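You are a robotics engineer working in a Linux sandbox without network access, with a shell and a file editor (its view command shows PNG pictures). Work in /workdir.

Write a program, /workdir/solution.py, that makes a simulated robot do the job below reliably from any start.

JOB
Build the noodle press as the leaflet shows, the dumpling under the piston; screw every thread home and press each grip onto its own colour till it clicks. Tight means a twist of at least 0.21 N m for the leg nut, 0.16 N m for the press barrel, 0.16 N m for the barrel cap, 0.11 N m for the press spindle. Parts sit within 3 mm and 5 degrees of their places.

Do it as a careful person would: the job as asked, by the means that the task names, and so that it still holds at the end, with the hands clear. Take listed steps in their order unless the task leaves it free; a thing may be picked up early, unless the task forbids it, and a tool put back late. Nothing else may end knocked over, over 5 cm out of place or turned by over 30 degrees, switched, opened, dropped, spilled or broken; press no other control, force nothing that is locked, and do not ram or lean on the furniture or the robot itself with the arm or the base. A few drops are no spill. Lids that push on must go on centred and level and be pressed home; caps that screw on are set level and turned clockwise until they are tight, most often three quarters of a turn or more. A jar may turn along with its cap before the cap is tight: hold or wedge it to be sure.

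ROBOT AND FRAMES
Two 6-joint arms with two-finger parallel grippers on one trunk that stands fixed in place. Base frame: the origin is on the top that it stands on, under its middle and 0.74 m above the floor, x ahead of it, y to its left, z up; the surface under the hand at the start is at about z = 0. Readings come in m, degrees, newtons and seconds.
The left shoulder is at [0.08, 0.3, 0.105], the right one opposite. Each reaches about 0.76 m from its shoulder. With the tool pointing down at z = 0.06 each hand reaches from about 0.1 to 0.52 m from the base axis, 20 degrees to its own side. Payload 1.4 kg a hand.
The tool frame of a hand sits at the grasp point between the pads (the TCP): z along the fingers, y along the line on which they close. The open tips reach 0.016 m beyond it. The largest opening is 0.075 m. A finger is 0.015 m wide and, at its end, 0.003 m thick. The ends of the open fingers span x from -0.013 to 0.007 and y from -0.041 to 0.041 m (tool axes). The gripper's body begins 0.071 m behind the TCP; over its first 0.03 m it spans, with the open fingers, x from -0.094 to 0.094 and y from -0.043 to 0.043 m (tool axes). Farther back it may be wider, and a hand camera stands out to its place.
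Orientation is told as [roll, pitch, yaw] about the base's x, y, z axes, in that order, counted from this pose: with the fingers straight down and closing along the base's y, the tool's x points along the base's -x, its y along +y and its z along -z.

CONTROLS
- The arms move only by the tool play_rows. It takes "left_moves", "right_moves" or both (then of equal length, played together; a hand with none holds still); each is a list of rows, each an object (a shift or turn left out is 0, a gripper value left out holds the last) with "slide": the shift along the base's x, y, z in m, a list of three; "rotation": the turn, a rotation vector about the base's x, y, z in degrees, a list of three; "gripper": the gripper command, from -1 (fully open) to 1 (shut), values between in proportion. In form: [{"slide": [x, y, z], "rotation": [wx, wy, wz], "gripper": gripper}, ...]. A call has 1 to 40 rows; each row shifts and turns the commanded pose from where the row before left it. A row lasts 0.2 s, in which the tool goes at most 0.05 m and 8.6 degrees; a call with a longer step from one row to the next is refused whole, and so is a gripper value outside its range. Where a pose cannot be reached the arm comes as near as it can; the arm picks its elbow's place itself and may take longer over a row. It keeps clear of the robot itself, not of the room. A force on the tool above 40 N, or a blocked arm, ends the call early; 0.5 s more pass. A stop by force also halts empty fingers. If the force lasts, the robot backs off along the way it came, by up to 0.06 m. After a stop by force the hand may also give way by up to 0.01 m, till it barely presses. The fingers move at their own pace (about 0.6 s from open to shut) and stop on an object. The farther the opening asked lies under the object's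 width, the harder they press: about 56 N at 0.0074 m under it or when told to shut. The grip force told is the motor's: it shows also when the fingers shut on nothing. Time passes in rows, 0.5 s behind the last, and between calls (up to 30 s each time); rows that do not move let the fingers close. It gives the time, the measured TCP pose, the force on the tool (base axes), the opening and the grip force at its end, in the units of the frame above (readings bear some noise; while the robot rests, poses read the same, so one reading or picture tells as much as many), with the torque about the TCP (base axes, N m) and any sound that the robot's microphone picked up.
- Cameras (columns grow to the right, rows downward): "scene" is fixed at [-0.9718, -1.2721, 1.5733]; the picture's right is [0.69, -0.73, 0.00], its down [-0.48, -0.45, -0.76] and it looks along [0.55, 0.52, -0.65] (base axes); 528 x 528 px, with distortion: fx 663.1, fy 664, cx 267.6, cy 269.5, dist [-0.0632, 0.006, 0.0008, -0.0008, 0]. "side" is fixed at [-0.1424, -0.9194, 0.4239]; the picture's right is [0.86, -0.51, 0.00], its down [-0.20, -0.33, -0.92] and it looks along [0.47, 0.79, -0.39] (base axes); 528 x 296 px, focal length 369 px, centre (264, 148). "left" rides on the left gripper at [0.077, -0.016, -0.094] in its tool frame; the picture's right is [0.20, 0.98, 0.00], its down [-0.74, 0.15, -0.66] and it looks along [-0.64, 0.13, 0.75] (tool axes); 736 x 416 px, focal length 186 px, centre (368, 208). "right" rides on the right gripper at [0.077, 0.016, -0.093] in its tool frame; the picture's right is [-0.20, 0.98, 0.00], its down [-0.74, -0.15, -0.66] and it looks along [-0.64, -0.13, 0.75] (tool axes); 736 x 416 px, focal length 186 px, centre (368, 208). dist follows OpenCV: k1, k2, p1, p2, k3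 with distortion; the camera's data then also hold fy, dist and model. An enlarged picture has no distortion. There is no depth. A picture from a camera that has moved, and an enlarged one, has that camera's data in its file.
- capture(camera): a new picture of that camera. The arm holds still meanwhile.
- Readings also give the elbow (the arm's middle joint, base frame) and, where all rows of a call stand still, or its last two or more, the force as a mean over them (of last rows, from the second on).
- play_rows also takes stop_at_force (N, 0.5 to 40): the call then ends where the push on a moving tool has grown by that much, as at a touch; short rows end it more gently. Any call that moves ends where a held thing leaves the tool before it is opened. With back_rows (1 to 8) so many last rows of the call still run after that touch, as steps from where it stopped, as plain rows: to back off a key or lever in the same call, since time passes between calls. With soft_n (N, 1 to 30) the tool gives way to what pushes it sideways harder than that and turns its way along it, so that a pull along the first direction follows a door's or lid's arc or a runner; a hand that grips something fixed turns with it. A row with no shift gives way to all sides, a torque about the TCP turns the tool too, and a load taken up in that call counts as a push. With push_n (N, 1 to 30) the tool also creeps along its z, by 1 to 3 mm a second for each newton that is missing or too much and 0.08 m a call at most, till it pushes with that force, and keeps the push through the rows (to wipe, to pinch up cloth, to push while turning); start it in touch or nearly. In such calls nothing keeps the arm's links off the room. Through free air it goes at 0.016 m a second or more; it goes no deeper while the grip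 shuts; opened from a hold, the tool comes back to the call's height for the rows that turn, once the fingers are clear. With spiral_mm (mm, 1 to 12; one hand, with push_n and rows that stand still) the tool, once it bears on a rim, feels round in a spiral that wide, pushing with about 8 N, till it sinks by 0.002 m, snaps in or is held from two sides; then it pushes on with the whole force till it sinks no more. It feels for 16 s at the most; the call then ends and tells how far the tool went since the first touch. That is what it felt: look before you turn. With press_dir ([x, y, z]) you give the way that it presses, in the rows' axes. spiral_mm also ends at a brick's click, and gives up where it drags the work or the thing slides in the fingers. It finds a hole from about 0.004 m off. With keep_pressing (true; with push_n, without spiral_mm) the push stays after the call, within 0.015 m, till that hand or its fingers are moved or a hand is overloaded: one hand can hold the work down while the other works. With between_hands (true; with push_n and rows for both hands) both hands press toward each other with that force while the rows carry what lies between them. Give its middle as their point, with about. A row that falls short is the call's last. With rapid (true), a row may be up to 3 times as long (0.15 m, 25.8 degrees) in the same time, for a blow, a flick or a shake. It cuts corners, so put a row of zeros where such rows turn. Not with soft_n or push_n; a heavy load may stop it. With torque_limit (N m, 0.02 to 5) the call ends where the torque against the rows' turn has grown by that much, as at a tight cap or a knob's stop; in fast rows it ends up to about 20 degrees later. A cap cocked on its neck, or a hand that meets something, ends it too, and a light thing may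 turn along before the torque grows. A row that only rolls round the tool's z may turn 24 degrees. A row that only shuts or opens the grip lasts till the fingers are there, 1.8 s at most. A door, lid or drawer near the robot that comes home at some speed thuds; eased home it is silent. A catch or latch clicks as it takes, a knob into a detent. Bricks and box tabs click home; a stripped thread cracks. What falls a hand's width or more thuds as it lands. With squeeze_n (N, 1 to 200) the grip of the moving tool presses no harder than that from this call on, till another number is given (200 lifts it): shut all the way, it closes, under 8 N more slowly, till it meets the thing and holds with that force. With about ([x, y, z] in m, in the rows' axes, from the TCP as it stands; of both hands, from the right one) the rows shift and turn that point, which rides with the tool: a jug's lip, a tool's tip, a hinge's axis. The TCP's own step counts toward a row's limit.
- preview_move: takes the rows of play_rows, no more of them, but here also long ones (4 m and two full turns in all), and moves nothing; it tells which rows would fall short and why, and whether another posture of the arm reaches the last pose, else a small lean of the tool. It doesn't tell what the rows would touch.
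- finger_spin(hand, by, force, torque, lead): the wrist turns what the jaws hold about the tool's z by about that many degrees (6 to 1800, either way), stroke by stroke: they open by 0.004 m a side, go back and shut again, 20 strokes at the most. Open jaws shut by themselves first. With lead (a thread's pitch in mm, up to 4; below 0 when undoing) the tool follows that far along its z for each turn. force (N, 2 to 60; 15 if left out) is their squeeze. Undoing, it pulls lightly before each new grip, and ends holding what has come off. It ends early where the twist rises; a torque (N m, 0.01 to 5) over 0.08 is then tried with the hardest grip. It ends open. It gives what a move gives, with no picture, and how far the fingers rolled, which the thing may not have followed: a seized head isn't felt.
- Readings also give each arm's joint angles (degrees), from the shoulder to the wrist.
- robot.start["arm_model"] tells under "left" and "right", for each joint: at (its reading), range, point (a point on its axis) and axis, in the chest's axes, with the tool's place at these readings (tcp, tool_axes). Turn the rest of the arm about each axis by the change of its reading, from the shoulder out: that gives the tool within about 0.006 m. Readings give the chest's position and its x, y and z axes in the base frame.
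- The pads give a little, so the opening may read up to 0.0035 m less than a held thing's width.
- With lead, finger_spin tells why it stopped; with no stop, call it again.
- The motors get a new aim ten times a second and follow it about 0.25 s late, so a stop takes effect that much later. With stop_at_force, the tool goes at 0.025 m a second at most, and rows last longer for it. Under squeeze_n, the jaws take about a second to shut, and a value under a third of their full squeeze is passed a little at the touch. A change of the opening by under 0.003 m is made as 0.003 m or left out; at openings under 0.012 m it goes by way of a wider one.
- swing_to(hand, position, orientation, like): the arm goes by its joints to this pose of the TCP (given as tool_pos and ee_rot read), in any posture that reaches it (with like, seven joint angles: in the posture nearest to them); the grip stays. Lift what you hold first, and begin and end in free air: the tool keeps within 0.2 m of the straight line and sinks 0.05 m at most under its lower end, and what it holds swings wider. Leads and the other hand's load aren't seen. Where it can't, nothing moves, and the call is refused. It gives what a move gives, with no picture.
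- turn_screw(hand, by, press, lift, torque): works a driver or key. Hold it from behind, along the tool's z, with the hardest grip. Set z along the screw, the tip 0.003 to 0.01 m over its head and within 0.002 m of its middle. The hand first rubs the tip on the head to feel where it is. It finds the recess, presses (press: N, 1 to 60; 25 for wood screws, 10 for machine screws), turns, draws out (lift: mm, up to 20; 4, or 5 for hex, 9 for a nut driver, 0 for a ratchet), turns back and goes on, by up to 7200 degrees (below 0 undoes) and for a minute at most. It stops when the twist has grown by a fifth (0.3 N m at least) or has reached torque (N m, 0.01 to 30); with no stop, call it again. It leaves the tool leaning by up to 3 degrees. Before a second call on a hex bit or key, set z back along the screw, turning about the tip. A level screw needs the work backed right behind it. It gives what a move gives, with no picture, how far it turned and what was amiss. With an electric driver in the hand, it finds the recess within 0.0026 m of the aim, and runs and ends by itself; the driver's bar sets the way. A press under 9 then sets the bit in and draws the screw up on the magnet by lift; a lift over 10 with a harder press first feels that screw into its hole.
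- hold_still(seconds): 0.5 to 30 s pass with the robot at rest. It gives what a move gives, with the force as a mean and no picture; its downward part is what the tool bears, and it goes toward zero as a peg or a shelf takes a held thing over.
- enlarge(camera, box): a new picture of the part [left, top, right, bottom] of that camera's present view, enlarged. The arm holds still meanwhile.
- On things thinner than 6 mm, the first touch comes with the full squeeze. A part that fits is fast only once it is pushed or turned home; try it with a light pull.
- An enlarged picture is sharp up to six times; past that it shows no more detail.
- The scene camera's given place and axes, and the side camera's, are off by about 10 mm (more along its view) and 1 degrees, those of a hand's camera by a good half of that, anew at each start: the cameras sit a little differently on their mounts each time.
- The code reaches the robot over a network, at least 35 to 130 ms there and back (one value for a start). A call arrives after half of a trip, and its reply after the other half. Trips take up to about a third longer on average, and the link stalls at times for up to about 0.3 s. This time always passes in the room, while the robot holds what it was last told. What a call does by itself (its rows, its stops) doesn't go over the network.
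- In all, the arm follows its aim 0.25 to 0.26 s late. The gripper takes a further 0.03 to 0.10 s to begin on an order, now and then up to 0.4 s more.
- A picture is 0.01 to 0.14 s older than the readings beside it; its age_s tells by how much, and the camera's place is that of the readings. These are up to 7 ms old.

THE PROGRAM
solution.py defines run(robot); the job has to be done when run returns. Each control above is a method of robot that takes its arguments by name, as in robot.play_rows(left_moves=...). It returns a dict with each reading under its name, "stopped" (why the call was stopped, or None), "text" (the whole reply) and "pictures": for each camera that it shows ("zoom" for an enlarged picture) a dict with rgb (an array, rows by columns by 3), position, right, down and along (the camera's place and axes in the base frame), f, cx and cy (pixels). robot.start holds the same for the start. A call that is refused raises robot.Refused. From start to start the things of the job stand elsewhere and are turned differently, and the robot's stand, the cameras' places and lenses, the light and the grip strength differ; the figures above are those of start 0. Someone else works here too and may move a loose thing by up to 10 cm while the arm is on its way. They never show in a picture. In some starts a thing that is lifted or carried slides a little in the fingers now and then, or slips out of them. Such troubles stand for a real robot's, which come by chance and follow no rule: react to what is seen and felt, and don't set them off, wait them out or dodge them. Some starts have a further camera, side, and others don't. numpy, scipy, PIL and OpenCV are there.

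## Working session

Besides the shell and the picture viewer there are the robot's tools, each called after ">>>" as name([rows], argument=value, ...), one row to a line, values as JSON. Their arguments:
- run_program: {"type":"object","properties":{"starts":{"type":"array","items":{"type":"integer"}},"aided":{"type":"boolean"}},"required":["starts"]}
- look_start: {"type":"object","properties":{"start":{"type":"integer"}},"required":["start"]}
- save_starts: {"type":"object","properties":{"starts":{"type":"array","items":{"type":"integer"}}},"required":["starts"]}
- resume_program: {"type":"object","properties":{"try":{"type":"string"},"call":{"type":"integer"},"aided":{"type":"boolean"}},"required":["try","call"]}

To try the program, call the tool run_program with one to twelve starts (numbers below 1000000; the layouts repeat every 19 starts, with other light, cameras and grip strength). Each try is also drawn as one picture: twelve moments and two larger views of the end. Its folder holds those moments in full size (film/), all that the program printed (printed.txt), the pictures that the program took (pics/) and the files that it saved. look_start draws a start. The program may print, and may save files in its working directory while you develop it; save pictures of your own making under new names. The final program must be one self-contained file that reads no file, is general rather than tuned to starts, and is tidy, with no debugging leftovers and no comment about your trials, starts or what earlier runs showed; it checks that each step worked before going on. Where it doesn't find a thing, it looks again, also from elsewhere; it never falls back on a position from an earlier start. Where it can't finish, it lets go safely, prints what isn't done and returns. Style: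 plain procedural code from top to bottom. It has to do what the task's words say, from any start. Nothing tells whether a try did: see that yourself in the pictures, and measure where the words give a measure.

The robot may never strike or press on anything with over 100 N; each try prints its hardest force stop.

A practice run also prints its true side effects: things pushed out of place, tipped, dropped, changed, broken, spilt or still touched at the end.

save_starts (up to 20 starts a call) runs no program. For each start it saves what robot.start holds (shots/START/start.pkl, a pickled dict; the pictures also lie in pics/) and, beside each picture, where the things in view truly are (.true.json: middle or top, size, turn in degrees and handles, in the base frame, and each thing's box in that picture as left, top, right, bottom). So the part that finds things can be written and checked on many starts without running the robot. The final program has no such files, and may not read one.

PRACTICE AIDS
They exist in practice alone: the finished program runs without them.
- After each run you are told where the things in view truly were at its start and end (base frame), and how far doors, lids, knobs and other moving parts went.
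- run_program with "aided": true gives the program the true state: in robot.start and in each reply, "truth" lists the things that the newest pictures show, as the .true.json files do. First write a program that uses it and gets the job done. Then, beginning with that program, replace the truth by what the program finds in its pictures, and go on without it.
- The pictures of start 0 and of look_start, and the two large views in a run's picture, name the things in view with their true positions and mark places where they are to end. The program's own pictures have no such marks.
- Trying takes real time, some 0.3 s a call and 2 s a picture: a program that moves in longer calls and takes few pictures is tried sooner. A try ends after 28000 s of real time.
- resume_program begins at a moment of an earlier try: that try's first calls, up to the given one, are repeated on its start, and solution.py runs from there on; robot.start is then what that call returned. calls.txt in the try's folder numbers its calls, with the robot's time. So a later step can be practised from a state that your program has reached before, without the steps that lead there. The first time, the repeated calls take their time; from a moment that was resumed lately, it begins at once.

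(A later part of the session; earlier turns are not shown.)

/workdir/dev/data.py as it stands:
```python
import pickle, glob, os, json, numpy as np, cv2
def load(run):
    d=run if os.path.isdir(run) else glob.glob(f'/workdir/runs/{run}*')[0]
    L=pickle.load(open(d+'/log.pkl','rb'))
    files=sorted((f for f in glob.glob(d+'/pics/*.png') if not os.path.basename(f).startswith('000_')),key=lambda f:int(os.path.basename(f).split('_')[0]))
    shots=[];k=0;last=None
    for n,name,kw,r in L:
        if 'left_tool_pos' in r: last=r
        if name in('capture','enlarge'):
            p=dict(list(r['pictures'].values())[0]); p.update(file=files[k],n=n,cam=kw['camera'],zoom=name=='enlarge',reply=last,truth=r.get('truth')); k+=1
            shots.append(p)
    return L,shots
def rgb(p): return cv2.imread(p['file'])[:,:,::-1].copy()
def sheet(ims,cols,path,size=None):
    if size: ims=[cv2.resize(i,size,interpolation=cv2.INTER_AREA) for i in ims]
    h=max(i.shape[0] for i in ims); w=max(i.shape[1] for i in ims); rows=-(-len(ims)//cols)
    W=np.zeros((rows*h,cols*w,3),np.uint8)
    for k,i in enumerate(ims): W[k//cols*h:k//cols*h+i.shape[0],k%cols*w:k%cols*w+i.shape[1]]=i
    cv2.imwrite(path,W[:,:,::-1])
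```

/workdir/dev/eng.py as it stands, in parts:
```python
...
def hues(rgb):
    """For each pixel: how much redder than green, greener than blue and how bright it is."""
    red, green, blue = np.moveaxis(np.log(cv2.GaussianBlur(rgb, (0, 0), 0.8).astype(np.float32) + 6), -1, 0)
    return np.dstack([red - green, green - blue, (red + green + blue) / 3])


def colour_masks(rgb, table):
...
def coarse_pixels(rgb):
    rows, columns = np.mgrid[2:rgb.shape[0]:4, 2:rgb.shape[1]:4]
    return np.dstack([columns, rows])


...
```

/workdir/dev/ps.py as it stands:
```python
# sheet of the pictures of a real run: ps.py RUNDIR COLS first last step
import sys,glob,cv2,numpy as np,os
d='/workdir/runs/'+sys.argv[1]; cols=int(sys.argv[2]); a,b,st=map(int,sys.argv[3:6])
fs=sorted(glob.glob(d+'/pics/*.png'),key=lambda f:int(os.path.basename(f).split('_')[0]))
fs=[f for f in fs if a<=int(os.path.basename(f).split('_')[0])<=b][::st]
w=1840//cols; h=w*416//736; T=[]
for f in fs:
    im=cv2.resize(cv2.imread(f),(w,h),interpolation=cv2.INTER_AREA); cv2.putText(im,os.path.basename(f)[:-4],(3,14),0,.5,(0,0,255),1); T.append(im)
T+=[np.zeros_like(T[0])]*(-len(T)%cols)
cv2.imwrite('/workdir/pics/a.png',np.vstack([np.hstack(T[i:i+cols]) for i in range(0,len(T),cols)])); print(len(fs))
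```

View /workdir/pics/a.png

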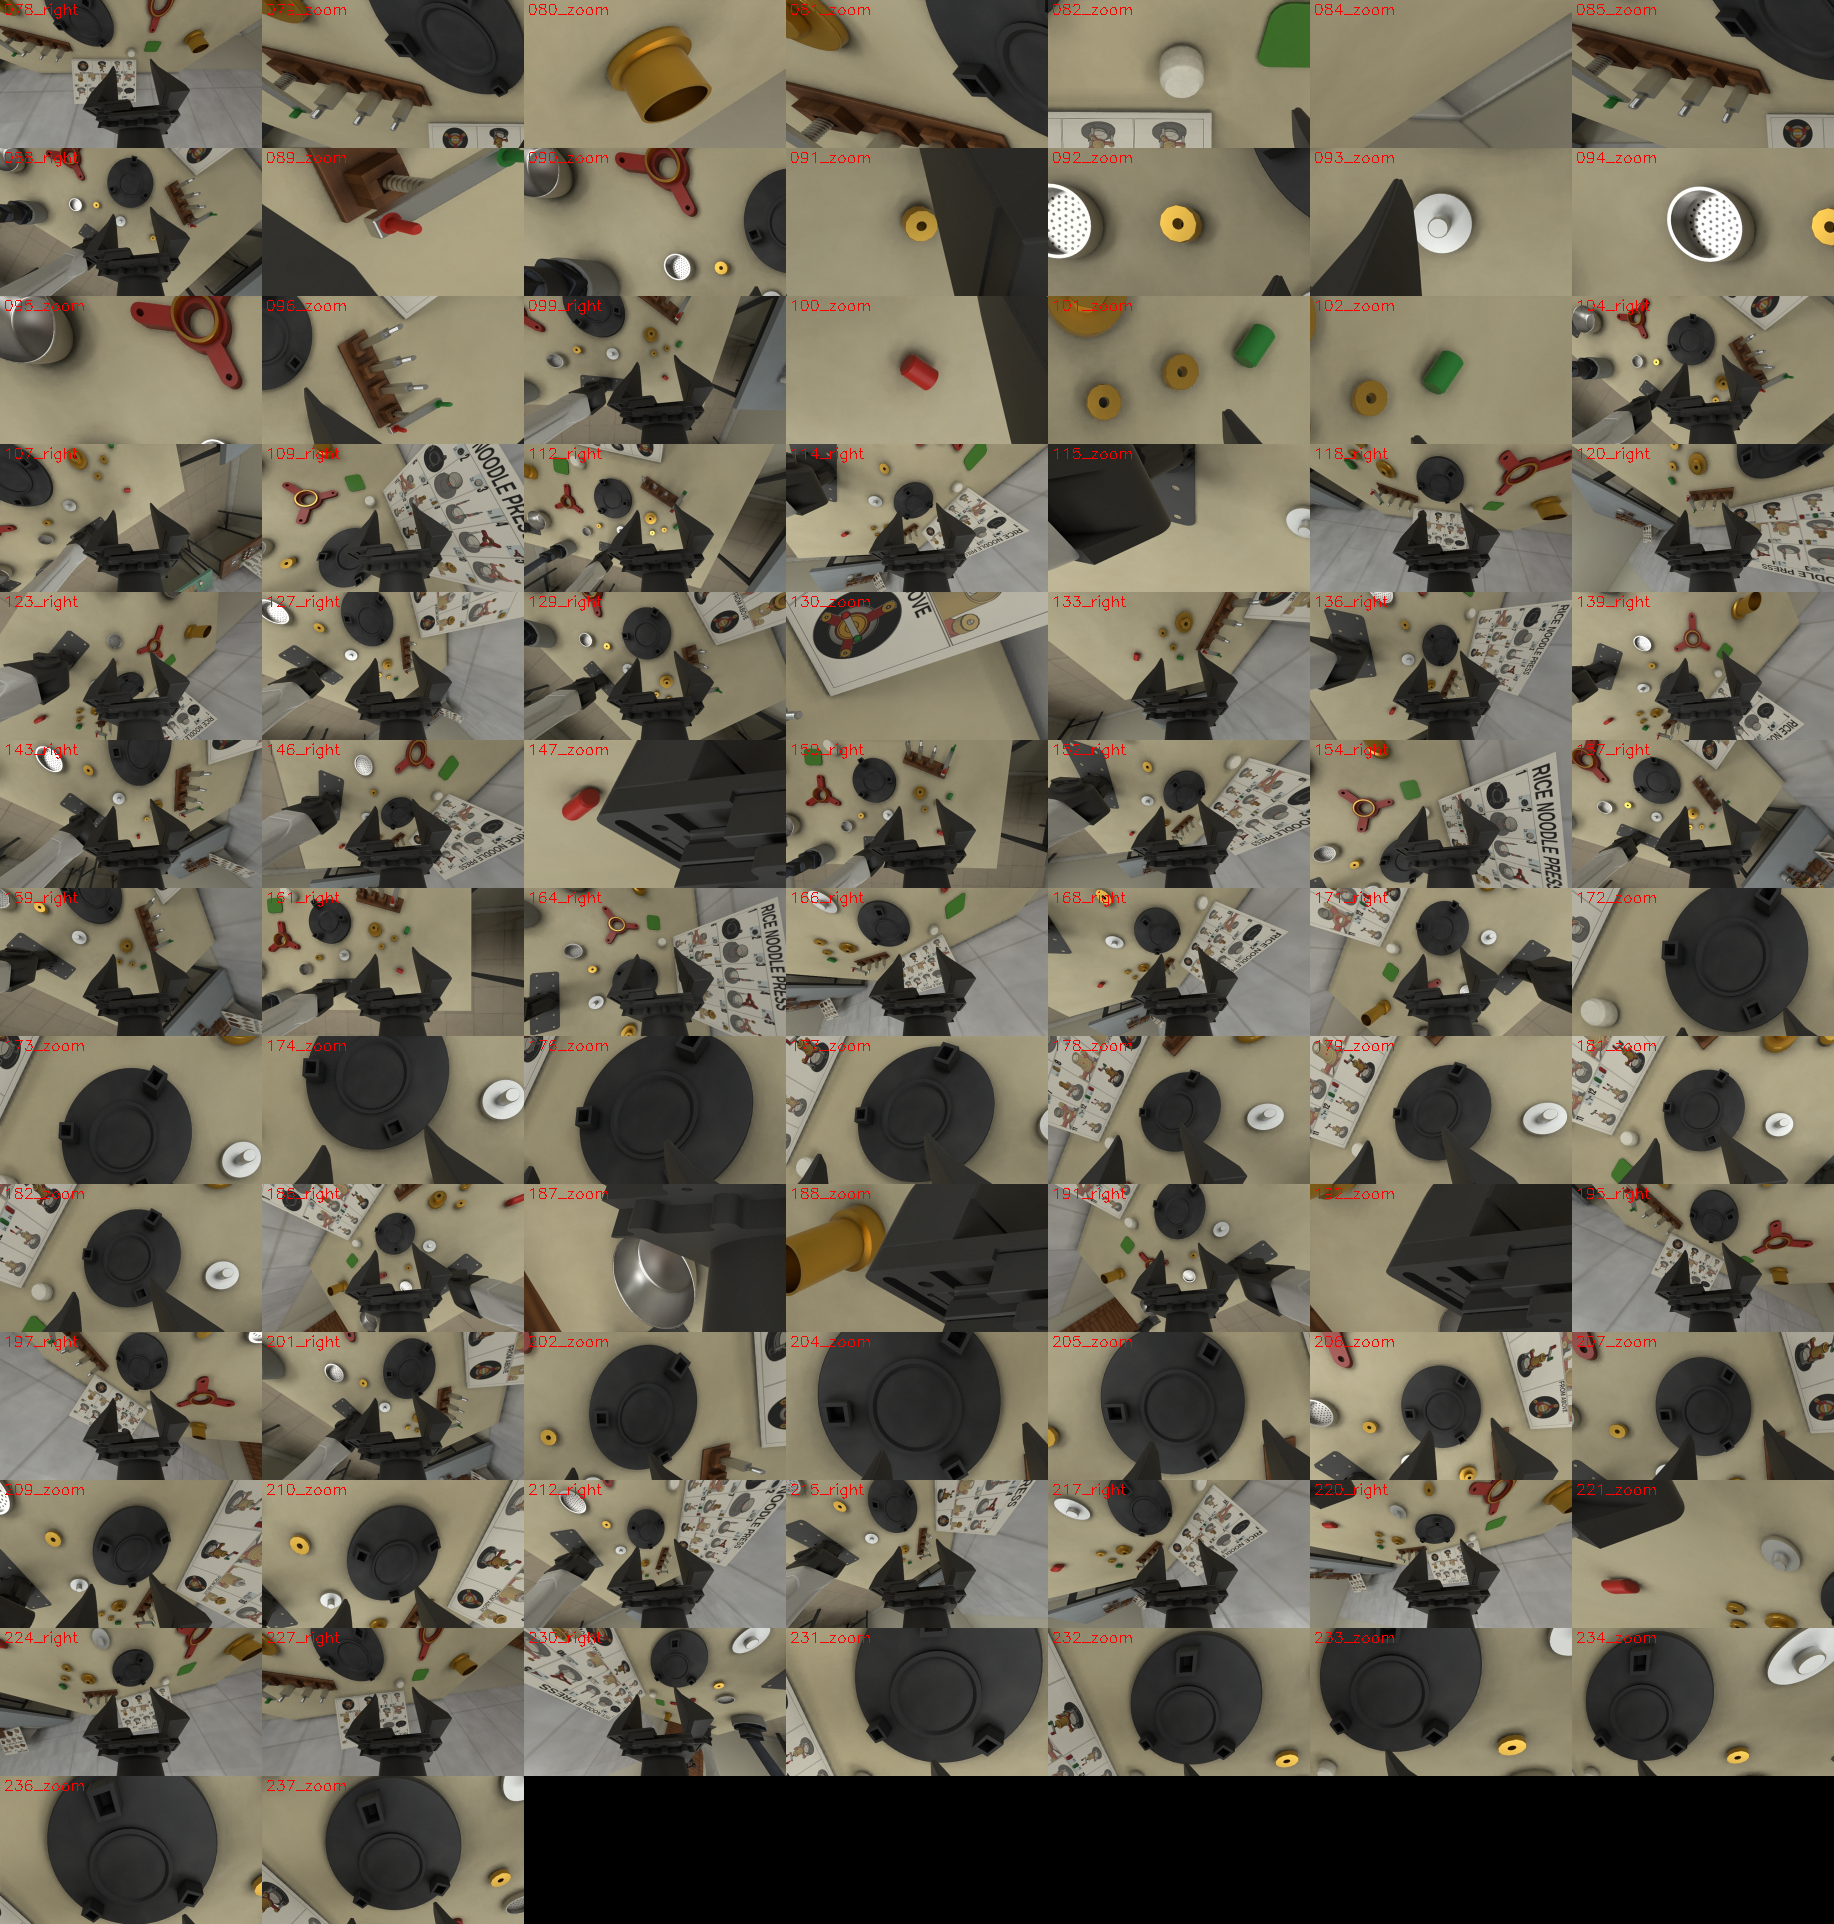

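```bash
cd /workdir && cat dev/harness.py | head -150; python dev/ps.py 114_start237 8 70 260 2
```

```text
import sys, time, pickle, traceback, os
from dbg import *
import eng
H={'n':0,'log':[],'truth':{},'t0':time.time(),'verbose':False,'last':None}
_order=eng.order
def order(control,**kw):
    t=time.time()
    H['n']+=1
    try: r=_order(control,**kw)
    except Trouble as e: print('   [%d] TROUBLE in order: %s'%(H['n'],e)); raise
    H['wait']=H.get('wait',0)+time.time()-t
    if r.get('truth'): H['truth']=r['truth']
    d={k:v for k,v in r.items() if k not in('pictures',)}
    d['pictures']={c:{a:b for a,b in p.items() if a!='rgb'} for c,p in r.get('pictures',{}).items()}
    H['log'].append((H['n'],control,kw,d))
    if 'left_tool_pos' in r: H['last']=r
    extra=[l for l in r.get('text','').split('\n') if l and not l.startswith(('left_','right_','chest','t:','left joints','right joints','truth','stops so far','hardest press'))] if control not in('capture','enlarge','preview_move') else []
    if extra: print('   [%d] %s'%(H['n'],' | '.join(extra)[:200]))
    return r
eng.order=order
def state(): return dict(belief=belief,parts=list(parts),arms=arms,rig={k:v for k,v in rig.items() if k!='robot'},n=H['n'])
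def checkpoint(label):
    pickle.dump(state(),open('ck_%d.pkl'%H['n'],'wb'))
    print('== [%d] %s  sim %.0f real %.0f (waiting %.0f)'%(H['n'],label,H['last']['t'] if H['last'] else 0,time.time()-H['t0'],H.get('wait',0)))
def restore(run,n,robot=None):
    import glob
    s=pickle.load(open(glob.glob(f'/workdir/runs/{run}*/ck_{n}.pkl')[0],'rb'))
    belief.update(s['belief']); parts.clear(); parts.update({k:SHAPES[kind_of(k)] for k in s['parts']})
    for k in SIDES: arms[k].clear(); arms[k].update(s['arms'][k])
    rig.update(s['rig']); rig['robot']=robot; H['n']=s['n']
    rig.setdefault('table span',np.array([-.33,.33])); rig.setdefault('last seen',{}); rig.setdefault('last rest',{}); rig.setdefault('base astray',False); rig.setdefault('unrest',0); rig.setdefault('unseen',[]); rig['done']={k:belief['value'][k] for k in rig.get('done',[])}; rig.setdefault('mat',np.zeros((0,3)))
    if robot is not None and 'told' not in arms['left']: note_reading(robot.start); [start_afresh(s) for s in SIDES]
    if robot is not None: note_reading(robot.start); H['last']=robot.start; H['truth']=robot.start.get('truth',[])
    if 'mount 1' not in parts:
        add_part("pole", pose(-ROOT["left"]), FIXED, "left root")
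        for number, side in enumerate(SIDES, 1): add_part(f"mount {number}", raised(-ROOT[side][2]), FIXED, side + " root")
def dump(): pickle.dump(H['log'],open('log.pkl','wb'))
def gauge(tr):
    """world <- truth transform from matched parts"""
    A=[];B=[]
    for n in('base','dish','plate','barrel','cap','spindle','die','piston'):
        if n in parts and n in tr: A.append(tr[n][:2,3]); B.append(where(n)[:2,3])
    A=np.array(A);B=np.array(B)
    k=length(A-B-(A-B)[0])<.04; A=A[k];B=B[k]
    a=A-A.mean(0);b=B-B.mean(0); ang=np.arctan2((a[:,0]*b[:,1]-a[:,1]*b[:,0]).sum(),(a*b).sum()+1e-9)
    return pose([*B.mean(0),0])@spin(2,ang)@pose([*-A.mean(0),0])
def compare(truth):
    tr=truth_poses(truth); G=gauge(tr); print('  gauge',mmdeg(twist_of(G))[[0,1,5]],end=' '); errs=[]
    for n,T in tr.items():
        c=[m for m in parts if kind_of(m)==kind_of(n)]; T=G@T
        if not c: continue
        ax=SHAPES[kind_of(n)]['middle']*[0,0,1]; mid=apply(T,ax); m=min(c,key=lambda m:length(apply(where(m),ax)-mid)); d=(apply(where(m),ax)-mid)/MM
        if length(d)>4: print('OFF',n,d.round(0),end='; ')
        else: errs.append(length(d))
    print('median %.1f'%np.median(errs),'missing:',[n for n in LOOSE_PARTS+('leaflet','spindle') if n not in parts])
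def guard(work):
    def run(robot):
        try: work(robot)
        except Exception: traceback.print_exc(file=sys.stdout)
        finally: checkpoint('end'); dump()
    return run
def save(pic,name,**kw): cv2.imwrite(name+'.png',overlay(pic,**kw)[:,:,::-1])
PICS=[]
_track_all=eng.track_all
def track_all(picture,first=()):
    r=_track_all(picture,first)
    if H.get('show'):
        open('matches.txt','a').write('[%d] '%H['n']+' '.join('%s %.2f'%(k,v) for k,v in r.items() if v is not None)+'\n')
        st=state(); st['belief']=belief|{'cover':belief['cover'].astype(np.float32)}
        pickle.dump((st,{'rgb':cv2.imencode('.jpg',picture['rgb'],[cv2.IMWRITE_JPEG_QUALITY,97])[1],'f':picture['f'],'cx':picture['centre'][0]+.5,'cy':picture['centre'][1]+.5},picture['side']),open('s%04d.pkl'%H['n'],'wb'))
    return r
eng.track_all=track_all
def tell(label,side,name=None,frame=None):
    r=H['last']
    print('[%d] t%.0f %s'%(H['n'],r['t'],label),'F',np.round(r.get(side+'_mean force',r[side+'_wrist_force']),1),'T',np.round(r[side+'_ft_torque'],2),'gap %.1f/%.0fN'%(r[side+'_finger_gap']/MM,r[side+'_finger_force']),'' if name is None else mmdeg(miss_of(name,frame)).round(1))
def truth_of(word):
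    return [(t['centre'],t['yaw'],t['tilt'],t['foot_top_z']) for t in H['truth'] if word in t['name']]

def snapshot(path):
    s,shot,side=pickle.load(open(path,'rb'))
    if shot['rgb'].ndim<3: shot['rgb']=cv2.imdecode(shot['rgb'],1); s['belief']['cover']=s['belief']['cover'].astype(float)+1e-11*np.eye(len(s['belief']['cover']))
    belief.update(s['belief']); parts.clear(); parts.update({k:SHAPES[kind_of(k)] for k in s['parts']})
    for k in SIDES: arms[k].clear(); arms[k].update(s['arms'][k])
    rig.update(s['rig']); rig.setdefault('unseen',[]); return prepare(side,shot)
43
```

```bash
cd /workdir && sed -n '/^def hidden_by_robot/,/^def soft_edges/p' src/p4*.py; sed -n '/^def distance_to/,/^def /p' src/p*.py; sed -n '/^def sunken/,/^def track_all/p' src/p4*.py; ls shots | head -50; ls dev
```

```text
def hidden_by_robot(eye, points):
    hidden = np.zeros(len(points), bool)
    for arm in SIDES:
        balls = arm_balls(arm, arms[arm]["joints"], arms[arm]["gap"])[2 * len(FINGER_BALLS):]
        hidden |= behind_balls(balls[length(balls[:, :3] - eye) > balls[:, 3] + 0.03], eye, points)
        for mirror in (1, -1):
            into = pose([0, -arms[arm]["gap"] / 2, 0]) @ np.diag([1, mirror, 1, 1]) @ inverse(where(arm))
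            start = apply(into, eye)
            hidden |= behind_solid(FINGER, start, apply(into, points) - start, 0.995, 1.0 * MM)
    return hidden


def hidden_by_parts(eye, points, skip=()):
    hidden = np.zeros(len(points), bool)
    for name, model in parts.items():
        frame = where(name)
        ball = np.r_[apply(frame, model["middle"]), model["radius"]]
        behind = behind_balls(ball[None], eye, eye + 9 * (points - eye)) & ~hidden
        if name not in skip and behind.any():
            hidden[behind] = behind_part(model, apply(inverse(frame), eye), apply(inverse(frame), points[behind]))
    return hidden


def soft_edges(samples, pixels):
def distance_to(model, points):
    """From points in a part's frame to its surface."""
    nearest = np.full(len(points), 9.0)
    for faces in model["solids"]:
        nearest = np.minimum(nearest, (points @ faces[:, :3].T + faces[:, 3]).max(axis=1))
    for x, y, r0, z0, r1, z1 in model["skins"]:
        r, z = np.hypot(points[:, 0] - x, points[:, 1] - y) - r0, points[:, 2] - z0
        share = np.clip((r * (r1 - r0) + z * (z1 - z0)) / ((r1 - r0) ** 2 + (z1 - z0) ** 2), 0, 1)
        nearest = np.minimum(nearest, np.hypot(r - share * (r1 - r0), z - share * (z1 - z0)))
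    return nearest


def behind_solid(faces, eye, rays, ends, swell=-0.2 * MM):
def sunken(name, change):
    """Whether that change would put a part deeper into what it goes on than it can be."""
    seats = [height for part, holder, height in STEPS if part == name and holder == belief["parent"][name]]
    return any((belief["value"][name] @ nudge(change))[2, 3] < (height - 4) * MM for height in seats)


def track(name, picture):
    """Corrects the belief by one part in one picture and tells how well it matched; None if it doesn't show."""
    unsure = deviations_of(name, picture["side"] + " camera")[:3].max() > 2 * MM
    result = best_fit(name, picture, 4 if unsure else 1)
    if result is None:
        return None
    for suspect, *shift in shifts_of(name):
        if (result["match"] < suspect or result["surprise"] > 4.5) and result["extent"] > 150:
            loose = fit_loosely(name, picture, *shift)
            needed = result["match"] + (0.12 if result["surprise"] < 4.5 else -0.03)
            if loose and loose["match"] > max(needed, 0.5) and loose["extent"] > 0.7 * result["extent"]:
                result, (belief["value"][name], belief["cover"]) = loose, loose["start"]
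    if name == "base":
        rig["base astray"] = result["match"] < 0.2 and result["extent"] > 300
    if result["surprise"] > 5.5 and result["match"] > 0.7 and result["extent"] > 300 and not sunken(name, result["change"]):
        doubt(name, np.abs(result["change"]) / 2)
        result = best_fit(name, picture) or result
    if result["surprise"] > 5.5 or sunken(name, result["change"]):
        return min(result["match"], 0.29)
    if result["match"] > (0.4 if result["extent"] > 200 else 0.6):
        absorb(*result["update"])
    return result["match"]


def track_all(picture, first=()):
0
1
10
11
12
13
14
15
16
17
18
2
3
4
5
6
7
8
9
__pycache__
b005.pkl
ba.py
ba2.pkl
ba2.py
backturn.py
basemove.py
bt.py
build.py
cal.py
cal0.pkl
cal0.py
cams0.pkl
carve.py
chk_grip.py
cl.py
crook.py
d77.py
data.py
dbg.py
dims.py
dims_cap.py
dims_lib.py
dims_sp.py
dims_sp2.py
dropstat.py
du.py
dudrop.py
dudrop2.py
dudrop3.py
dudrop4.py
duoffs.py
duvis.py
ed.py
eng.py
exp_drag.py
exp_drop.py
exp_dump.py
exp_falls.py
exp_grip.py
exp_guard.py
exp_legs2.py
exp_redo.py
exp_soft.py
exp_soft2.py
exp_soft3.py
exp_soft4.py
exp_spindle.py
exp_tip.py
floortest.py
fr.py
fr1.py
fr2.py
fr3.py
fr4.py
fr5.py
fric.py
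full.py
gd2.py
gd3.py
gd4.py
gd5.py
gd6.py
griptest.py
guardfit.py
harness.py
kerr.py
kerr2.py
kerr3.py
kin.py
kin0.py
lag.py
layouts.py
lg.py
lint.py
look1.py
look2.py
look3.py
mc_eval.py
mc_make.py
models0.py
mv0.py
offs.py
pairs.py
pic.py
pinch0.py
pinch1.py
plantest.py
presstest.py
ps.py
raw.py
replay.py
sh.py
sol_107.py
sol_108.py
sol_112.py
sol_114.py
sp1.py
sp2.py
src_bak_0710
src_bak_102
src_bak_103
src_bak_104
src_bak_106
src_bak_107
src_bak_108
src_bak_112
src_bak_1130
src_bak_114
src_bak_1530
src_bak_1840
src_bak_1945
src_bak_2130
src_bak_2200
steps.py
stress.py
t1.py
t10.py
t11.py
t12.py
t13.py
t14.py
t2.py
t3.py
t4.py
t5.py
t6.py
t7.py
t8.py
t9.py
tq.py
tr.sh
traced.py
tt.py
vis0.py
wrist.py
```

View /workdir/pics/a.png

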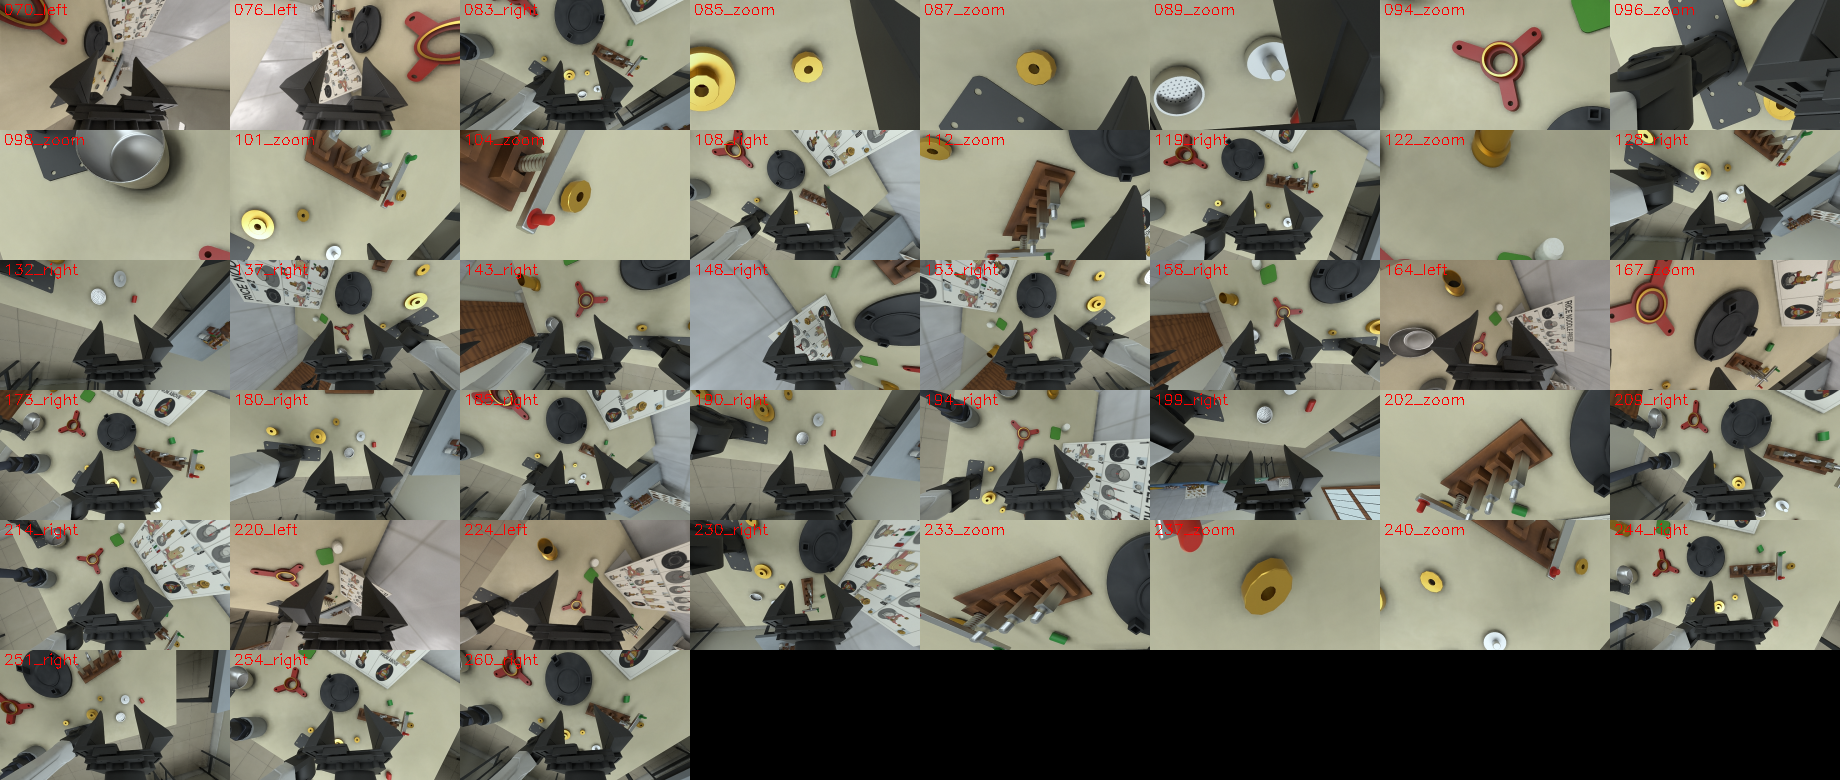

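```bash
cd /workdir && cat dev/replay.py | head -60; cat dev/traced.py | head -80; cat dev/tr.sh; grep -l "rack with the legs" runs/1[01]*/printed.txt
```

```text
from dbg import *
import data, eng
R={}
def stops(run):
    L,sh=data.load(run); out=[]
    for p in sh:
        if not p['zoom']: out.append({'wide':p,'zooms':[],'reply':p['reply'],'side':p['cam']})
        else: out[-1]['zooms'].append(p)
    return L,out
def crop(p,box):
    w=R['stop']['wide']; k=736/(box[2]-box[0]); f=w['f']*k; cx=(w['cx']-box[0])*k; cy=(w['cy']-box[1])*k
    out=None
    for q in [w]+sorted(R['stop']['zooms'],key=lambda z:z['f']):
        s=f/q['f']; M=np.array([[s,0,cx-.5-s*(q['cx']-.5)],[0,s,cy-.5-s*(q['cy']-.5)]])
        src=q.setdefault('rgb',None); src=q['rgb']=data.rgb(q) if src is None else src
        if s<0.7: src=cv2.GaussianBlur(src,(0,0),0.35/s)
        im=cv2.warpAffine(src,M,(736,416),flags=cv2.INTER_CUBIC,borderMode=cv2.BORDER_REPLICATE)
        m=cv2.warpAffine(np.ones(src.shape[:2],np.uint8),M,(736,416),flags=cv2.INTER_NEAREST)
        out=im if out is None else np.where(m[...,None]>0,im,out)
    return {'rgb':out,'f':f,'cx':cx,'cy':cy}
def order(control,**kw):
    R['calls']=R.get('calls',0)+1
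    if control=='capture': w=R['stop']['wide']; return {'pictures':{kw['camera']:w|{'rgb':data.rgb(w)}}}
    if control=='enlarge': return {'pictures':{'zoom':crop(None,kw['box'])}}
eng.order=order
def go(stop):
    R['stop']=stop; note_reading(stop['reply'])
def reset():
    for k in('value','parent','slot'): belief[k].clear()
    belief['cover']=np.zeros_like(belief['cover']); parts.clear(); rig.clear(); R['calls']=0
    for s in SIDES: arms[s].clear(); doubt_arm(s)
    add_part('pole',pose(),FIXED)
from harness import *
import builtins
def near_truth(name):
    if name not in parts: return []
    return [(t[0][:2],t[1],t[2],t[3][0]) for t in truth_of(kind_of(name).split()[0] if 'grip' in name else kind_of(name)) if length(t[0]-middle_of(name))<.035][:1]
def wrap(fn,before=None,after=None):
    f=getattr(eng,fn)
    def g(*a,**k):
        x=before(*a,**k) if before else None
        r=f(*a,**k)
        if after: after(r,x,*a,**k)
        return r
    setattr(eng,fn,g)
def now(): return '[%d t%.0f]'%(H['n'],H['last']['t'])
def F(side): r=H['last']; return 'F%s T%.2f g%.1f'%(np.round(r[side+'_wrist_force']).astype(int),r[side+'_ft_torque'][2],r[side+'_finger_gap']/MM)
def rel(name,holder,seat): return mmdeg(miss_of(name,where(holder)@seat)).round(1)[:5] if name in parts else None
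wrap('take',lambda name,plan: print(now(),'take',name,plan['side'],'cost %.2f placing %.2f tilt %.0f'%(plan['cost'],plan['placing'],lean(plan['grasp']@DOWNWARD)/DEG),where(name)[:3,3].round(3)))
wrap('set_down',lambda side,name,frames: print(now(),'set down',name))
wrap('look_at_fit',lambda side,name,holder,seat: rel(name,holder,seat),lambda r,x,side,name,holder,seat: print('  ',now(),'fit',x,rel(name,holder,seat),F(side),near_truth(name)))
wrap('enter',None,lambda r,x,side,name,holder,seat: print('  ',now(),'entered' if r else 'NOT ENTERED',rel(name,holder,seat),F(side)))
wrap('wind',None,lambda r,x,side,name,angle,pace,*a,**o: print('  ',now(),'wind %.0f/%.0f tilt %.0f z%.1f'%(r[0]/DEG,angle/DEG,lean(where(side)@DOWNWARD)/DEG,where(name)[2,3]/MM),F(side),near_truth(name)))
wrap('height_in_thread',None,lambda r,x,side,name,holder,seat: print('  ',now(),'height %.1f'%(r/MM)))
wrap('find',lambda name,*a: print(now(),'find',name),lambda r,x,name,*a: print(now(),'found',name,where(name)[:3,3].round(3),'lean %.0f'%(lean(where(name))/DEG),near_truth(name)))
def _done(r,x,work,name,holder,height):
    print(now(),'DONE' if r else 'FAILED',name,'REMOVED' if work is eng.remove else '',near_truth(name)); checkpoint(name)
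wrap('persist',None,_done)
def do(*names):
    for step in STEPS:
        if step[0] in names: assert eng.persist(eng.install,*step)
_ins=eng.inspect
def _inspect(side,*names,**k):
    r=_ins(side,*names,**k)
    if names[-1]=='dumpling' and len(names)==2 and belief['parent']['dumpling']=='barrel': print('  ',now(),'dumpling match %.2f'%r[1],(belief['value']['dumpling'][:3,3]/MM).round(1))
    return r
eng.inspect=_inspect
def _askew(r,x,*a):
    t={t['name']:t for t in H['truth']}; d=[v for k,v in t.items() if 'dumpling' in k]; b=[v for k,v in t.items() if k=='press barrel']
    print(now(),'ASKEW' if r else 'lies true',(belief['value']['dumpling'][:2,3]/MM).round(1),'truth',(np.subtract(d[0]['centre'],b[0]['centre'])/MM).round(1) if d and b else None,d[0]['tilt'] if d else None)
wrap('lies_askew',None,_askew)
wrap('lower',None,lambda r,x,side,name,frame: print('  ',now(),'lowered',mmdeg(miss_of(name,frame)).round(1)[:5],F(side),near_truth(name)))
def _stock(r,x):
    compare(H['truth']) if H['truth'] else None; checkpoint('stock')
wrap('take_stock',None,_stock)
_fl=eng.fit_loosely
def _loose(name,picture,dev,*a):
    r=_fl(name,picture,dev,*a)
    if r and abs(dev[0]-.0025)<1e-6: print('  ',now(),'way round',name,'%.2f'%r['match'])
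    return r
eng.fit_loosely=_loose
_tk=eng.track
def _track(name,picture):
    v=belief['value'][name]; r=_tk(name,picture)
    if belief['parent'][name] in SIDES:
        d=twist_of(inverse(v)@belief['value'][name])
        if length(d[3:5])>5*DEG or length(d[:3])>4*MM: print('  ',now(),'SLID',name,'%.2f'%r,mmdeg(d).round(1))
    return r
eng.track=_track
def whole(robot):
    H['last']=robot.start; H['truth']=robot.start.get('truth',[]); H['show']=1
    eng.run(robot)

wrap('look_from_elsewhere',None,lambda r,x,side,name: print('  ',now(),'looked from elsewhere',name,'%.2f'%r,near_truth(name)))

_lr=eng.likely_rests
def _likely(name,picture,spots):
    g=_lr(name,picture,spots)
    st=state(); st['belief']=belief|{'cover':belief['cover'].astype(np.float32)}; st['comb']=(name,spots,H['truth'])
    pickle.dump((st,{'rgb':cv2.imencode('.jpg',picture['rgb'],[cv2.IMWRITE_JPEG_QUALITY,97])[1],'f':picture['f'],'cx':picture['centre'][0]+.5,'cy':picture['centre'][1]+.5},picture['side']),open('c%04d.pkl'%H['n'],'wb'))
    if g[0][0]>.45: print('  ',now(),'comb',['%.2f'%a for a,b in g],g[0][1][:3,3].round(3))
    return g
eng.likely_rests=_likely
def all_truth(name): return [(t[0][:2],t[2],t[3][0]) for t in truth_of(kind_of(name).split()[0] if 'grip' in name else kind_of(name))]
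wrap('comb',lambda name,*a: print('  ',now(),'combing; truth',all_truth(name)))
def stress(names,seed=0,sigma=.05):
    rng=np.random.default_rng(seed); left=set(names); _hover=eng.hover
    def hover(side,name,goals,rise,sweep=0.):
        if name in left and rise!=.02:
            left.discard(name); way=reachable_goals(side,name,goals,rise,sweep)[0]
            for _ in range(20):
                if travel(side,joints_for(side,pose([*rng.normal(size=2)*sigma,rise+rng.uniform(.0,.03)])@tool_for(name,goals[way]))): break
#!/bin/bash
# compact trace: tr.sh RUN [width]
grep -v "wind\|height\|^==\|entered\|stopped in row.*torque\| fit \|lowered" /workdir/runs/$1/trace.txt | cut -c1-${2:-150}
echo fits: $(awk '/ take /{if(n)printf "%s:%d ",nm,n; n=0; nm=$4$5} / fit /{n++} END{printf "%s:%d\n",nm,n}' /workdir/runs/$1/trace.txt)
grep "^==" /workdir/runs/$1/trace.txt | tail -1
runs/107_start206/printed.txt
runs/114_start237/printed.txt
```

```bash
cd /workdir && sed -n 1,45p src/p4*.py; grep -n '"rack"' src/p2*.py | head; cat > /tmp/m.py <<'E'
from dbg import *
import json,glob
T=[]
for run,ns in (('114_start237',(83,119,173,209,244,254)),('107_start206',None)):
    d='/workdir/runs/'+run+'/pics/'
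    fs=sorted(glob.glob(d+'*_right.png')+glob.glob(d+'*_left.png'),key=lambda f:int(f.split('/')[-1].split('_')[0]))
    tab={}
    for f in fs:
        n=int(f.split('/')[-1].split('_')[0]); side=f.split('_')[-1][:-4]
        if n and side not in tab:
            j=json.load(open(f[:-3]+'json')); rgb=cv2.imread(f)[:,:,::-1].copy()
            px=coarse_pixels(rgb).reshape(-1,2); R=np.array([j['right'],j['down'],j['along']]); p=np.array(j['position'])
            rays=np.c_[(px-[368,208])/186,np.ones(len(px))]@R; g=p+rays*p[2]/np.maximum(-rays[:,2:],.05)
            c=hues(rgb)[px[:,1],px[:,0]][(g[:,0]>.1)&(g[:,0]<.45)&(abs(g[:,1])<.45)]
            tab[side]=np.median(c[c[:,2]>np.percentile(c[:,2],90)-.6],axis=0)
    print(tab)
    sel=[f for f in fs if (int(f.split('/')[-1].split('_')[0]) in ns if ns else 76<int(f.split('/')[-1].split('_')[0])<200)]
    for f in sel[::1 if ns else 4][:6]:
        side=f.split('_')[-1][:-4]; rgb=cv2.imread(f)[:,:,::-1].copy(); m=colour_masks(rgb,tab[side]); o=rgb.copy()
        o[m['brown']]=(0,0,255); o[m['red']&~m['brown']]=(255,0,255)
        T.append(cv2.resize(o,(612,346))[:,:,::-1])
cv2.imwrite('/workdir/pics/a.png',np.vstack([np.hstack(T[i:i+3]) for i in range(0,12,3)]))
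E
PYTHONPATH=dev:$PYTHONPATH python /tmp/m.py
```

```text
# ---------------------------------------------------------------- fitting parts to pictures

EDGE_WAYS = 8


def hues(rgb):
    """For each pixel: how much redder than green, greener than blue and how bright it is."""
    red, green, blue = np.moveaxis(np.log(cv2.GaussianBlur(rgb, (0, 0), 0.8).astype(np.float32) + 6), -1, 0)
    return np.dstack([red - green, green - blue, (red + green + blue) / 3])


def colour_masks(rgb, table):
    warm, yellow, bright = np.moveaxis(hues(rgb) - table, -1, 0)
    red, green = (warm > 0.35) & (yellow < 0.08), warm < -0.3
    brown = (warm > 0.3) & (yellow < 1.3 * warm) & ~red
    brass = (yellow > 0.4) & ~brown & ~green
    strong = red | green | brown | brass
    dark = (bright < -0.7) & (yellow < 0) & ~strong
    return {"red": red, "green": green, "brown": brown, "brass": brass, "dark": dark, "warm": red | brown | brass,
            "pale": ((yellow < -0.08) | dark | (bright > 0.3)) & ~strong, "shiny": red | brown | brass | (bright < -1.2),
            "white": yellow < 0.035}


def edge_maps(edges, angle):
    """For each direction, the distance from every pixel to an edge that runs so."""
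    running_so = [edges & (np.cos(2 * (angle - way)) > 0.7) for way in np.arange(EDGE_WAYS) * np.pi / EDGE_WAYS]
    return np.minimum([cv2.distanceTransform((~one).astype(np.uint8), cv2.DIST_L2, 3) for one in running_so], 99)


def prepare(side, shot):
    """A picture with its colours and edges."""
    image = cv2.GaussianBlur(np.log(shot["rgb"].astype(np.float32) + 25), (0, 0), 0.8)
    dx, dy = (cv2.Sobel(image, cv2.CV_32F, *order, scale=1 / 8) for order in ((1, 0), (0, 1)))
    xx, xy, yy = ((a * b).mean(axis=2) for a, b in ((dx, dx), (dx, dy), (dy, dy)))
    strength, angle = np.sqrt(xx + yy), 0.5 * np.arctan2(2 * xy, xx - yy)
    faint = max(0.012, 2.5 * np.median(strength))
    gradient = [(1000 * strength * f(angle)).astype(np.int16) for f in (np.cos, np.sin)]
    edges = cv2.Canny(*gradient, 1000 * faint, 1500 * faint, L2gradient=True) > 0
    return {"side": side, "rgb": shot["rgb"], "image": image, "faint": faint, "edges": edges, "angle": angle,
            "distances": edge_maps(edges, angle), "masks": colour_masks(shot["rgb"], arms[side]["table"]),
            "f": shot["f"], "centre": np.array([shot["cx"], shot["cy"]]) - 0.5, "size": np.array(image.shape[1::-1])}


128:    "rack": shape(
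{'left': array([0.067, 0.181, 4.969], dtype=float32), 'right': array([-0.006,  0.146,  5.045], dtype=float32)}
{'left': array([0.058, 0.202, 5.075], dtype=float32), 'right': array([0.037, 0.19 , 5.081], dtype=float32)}
```

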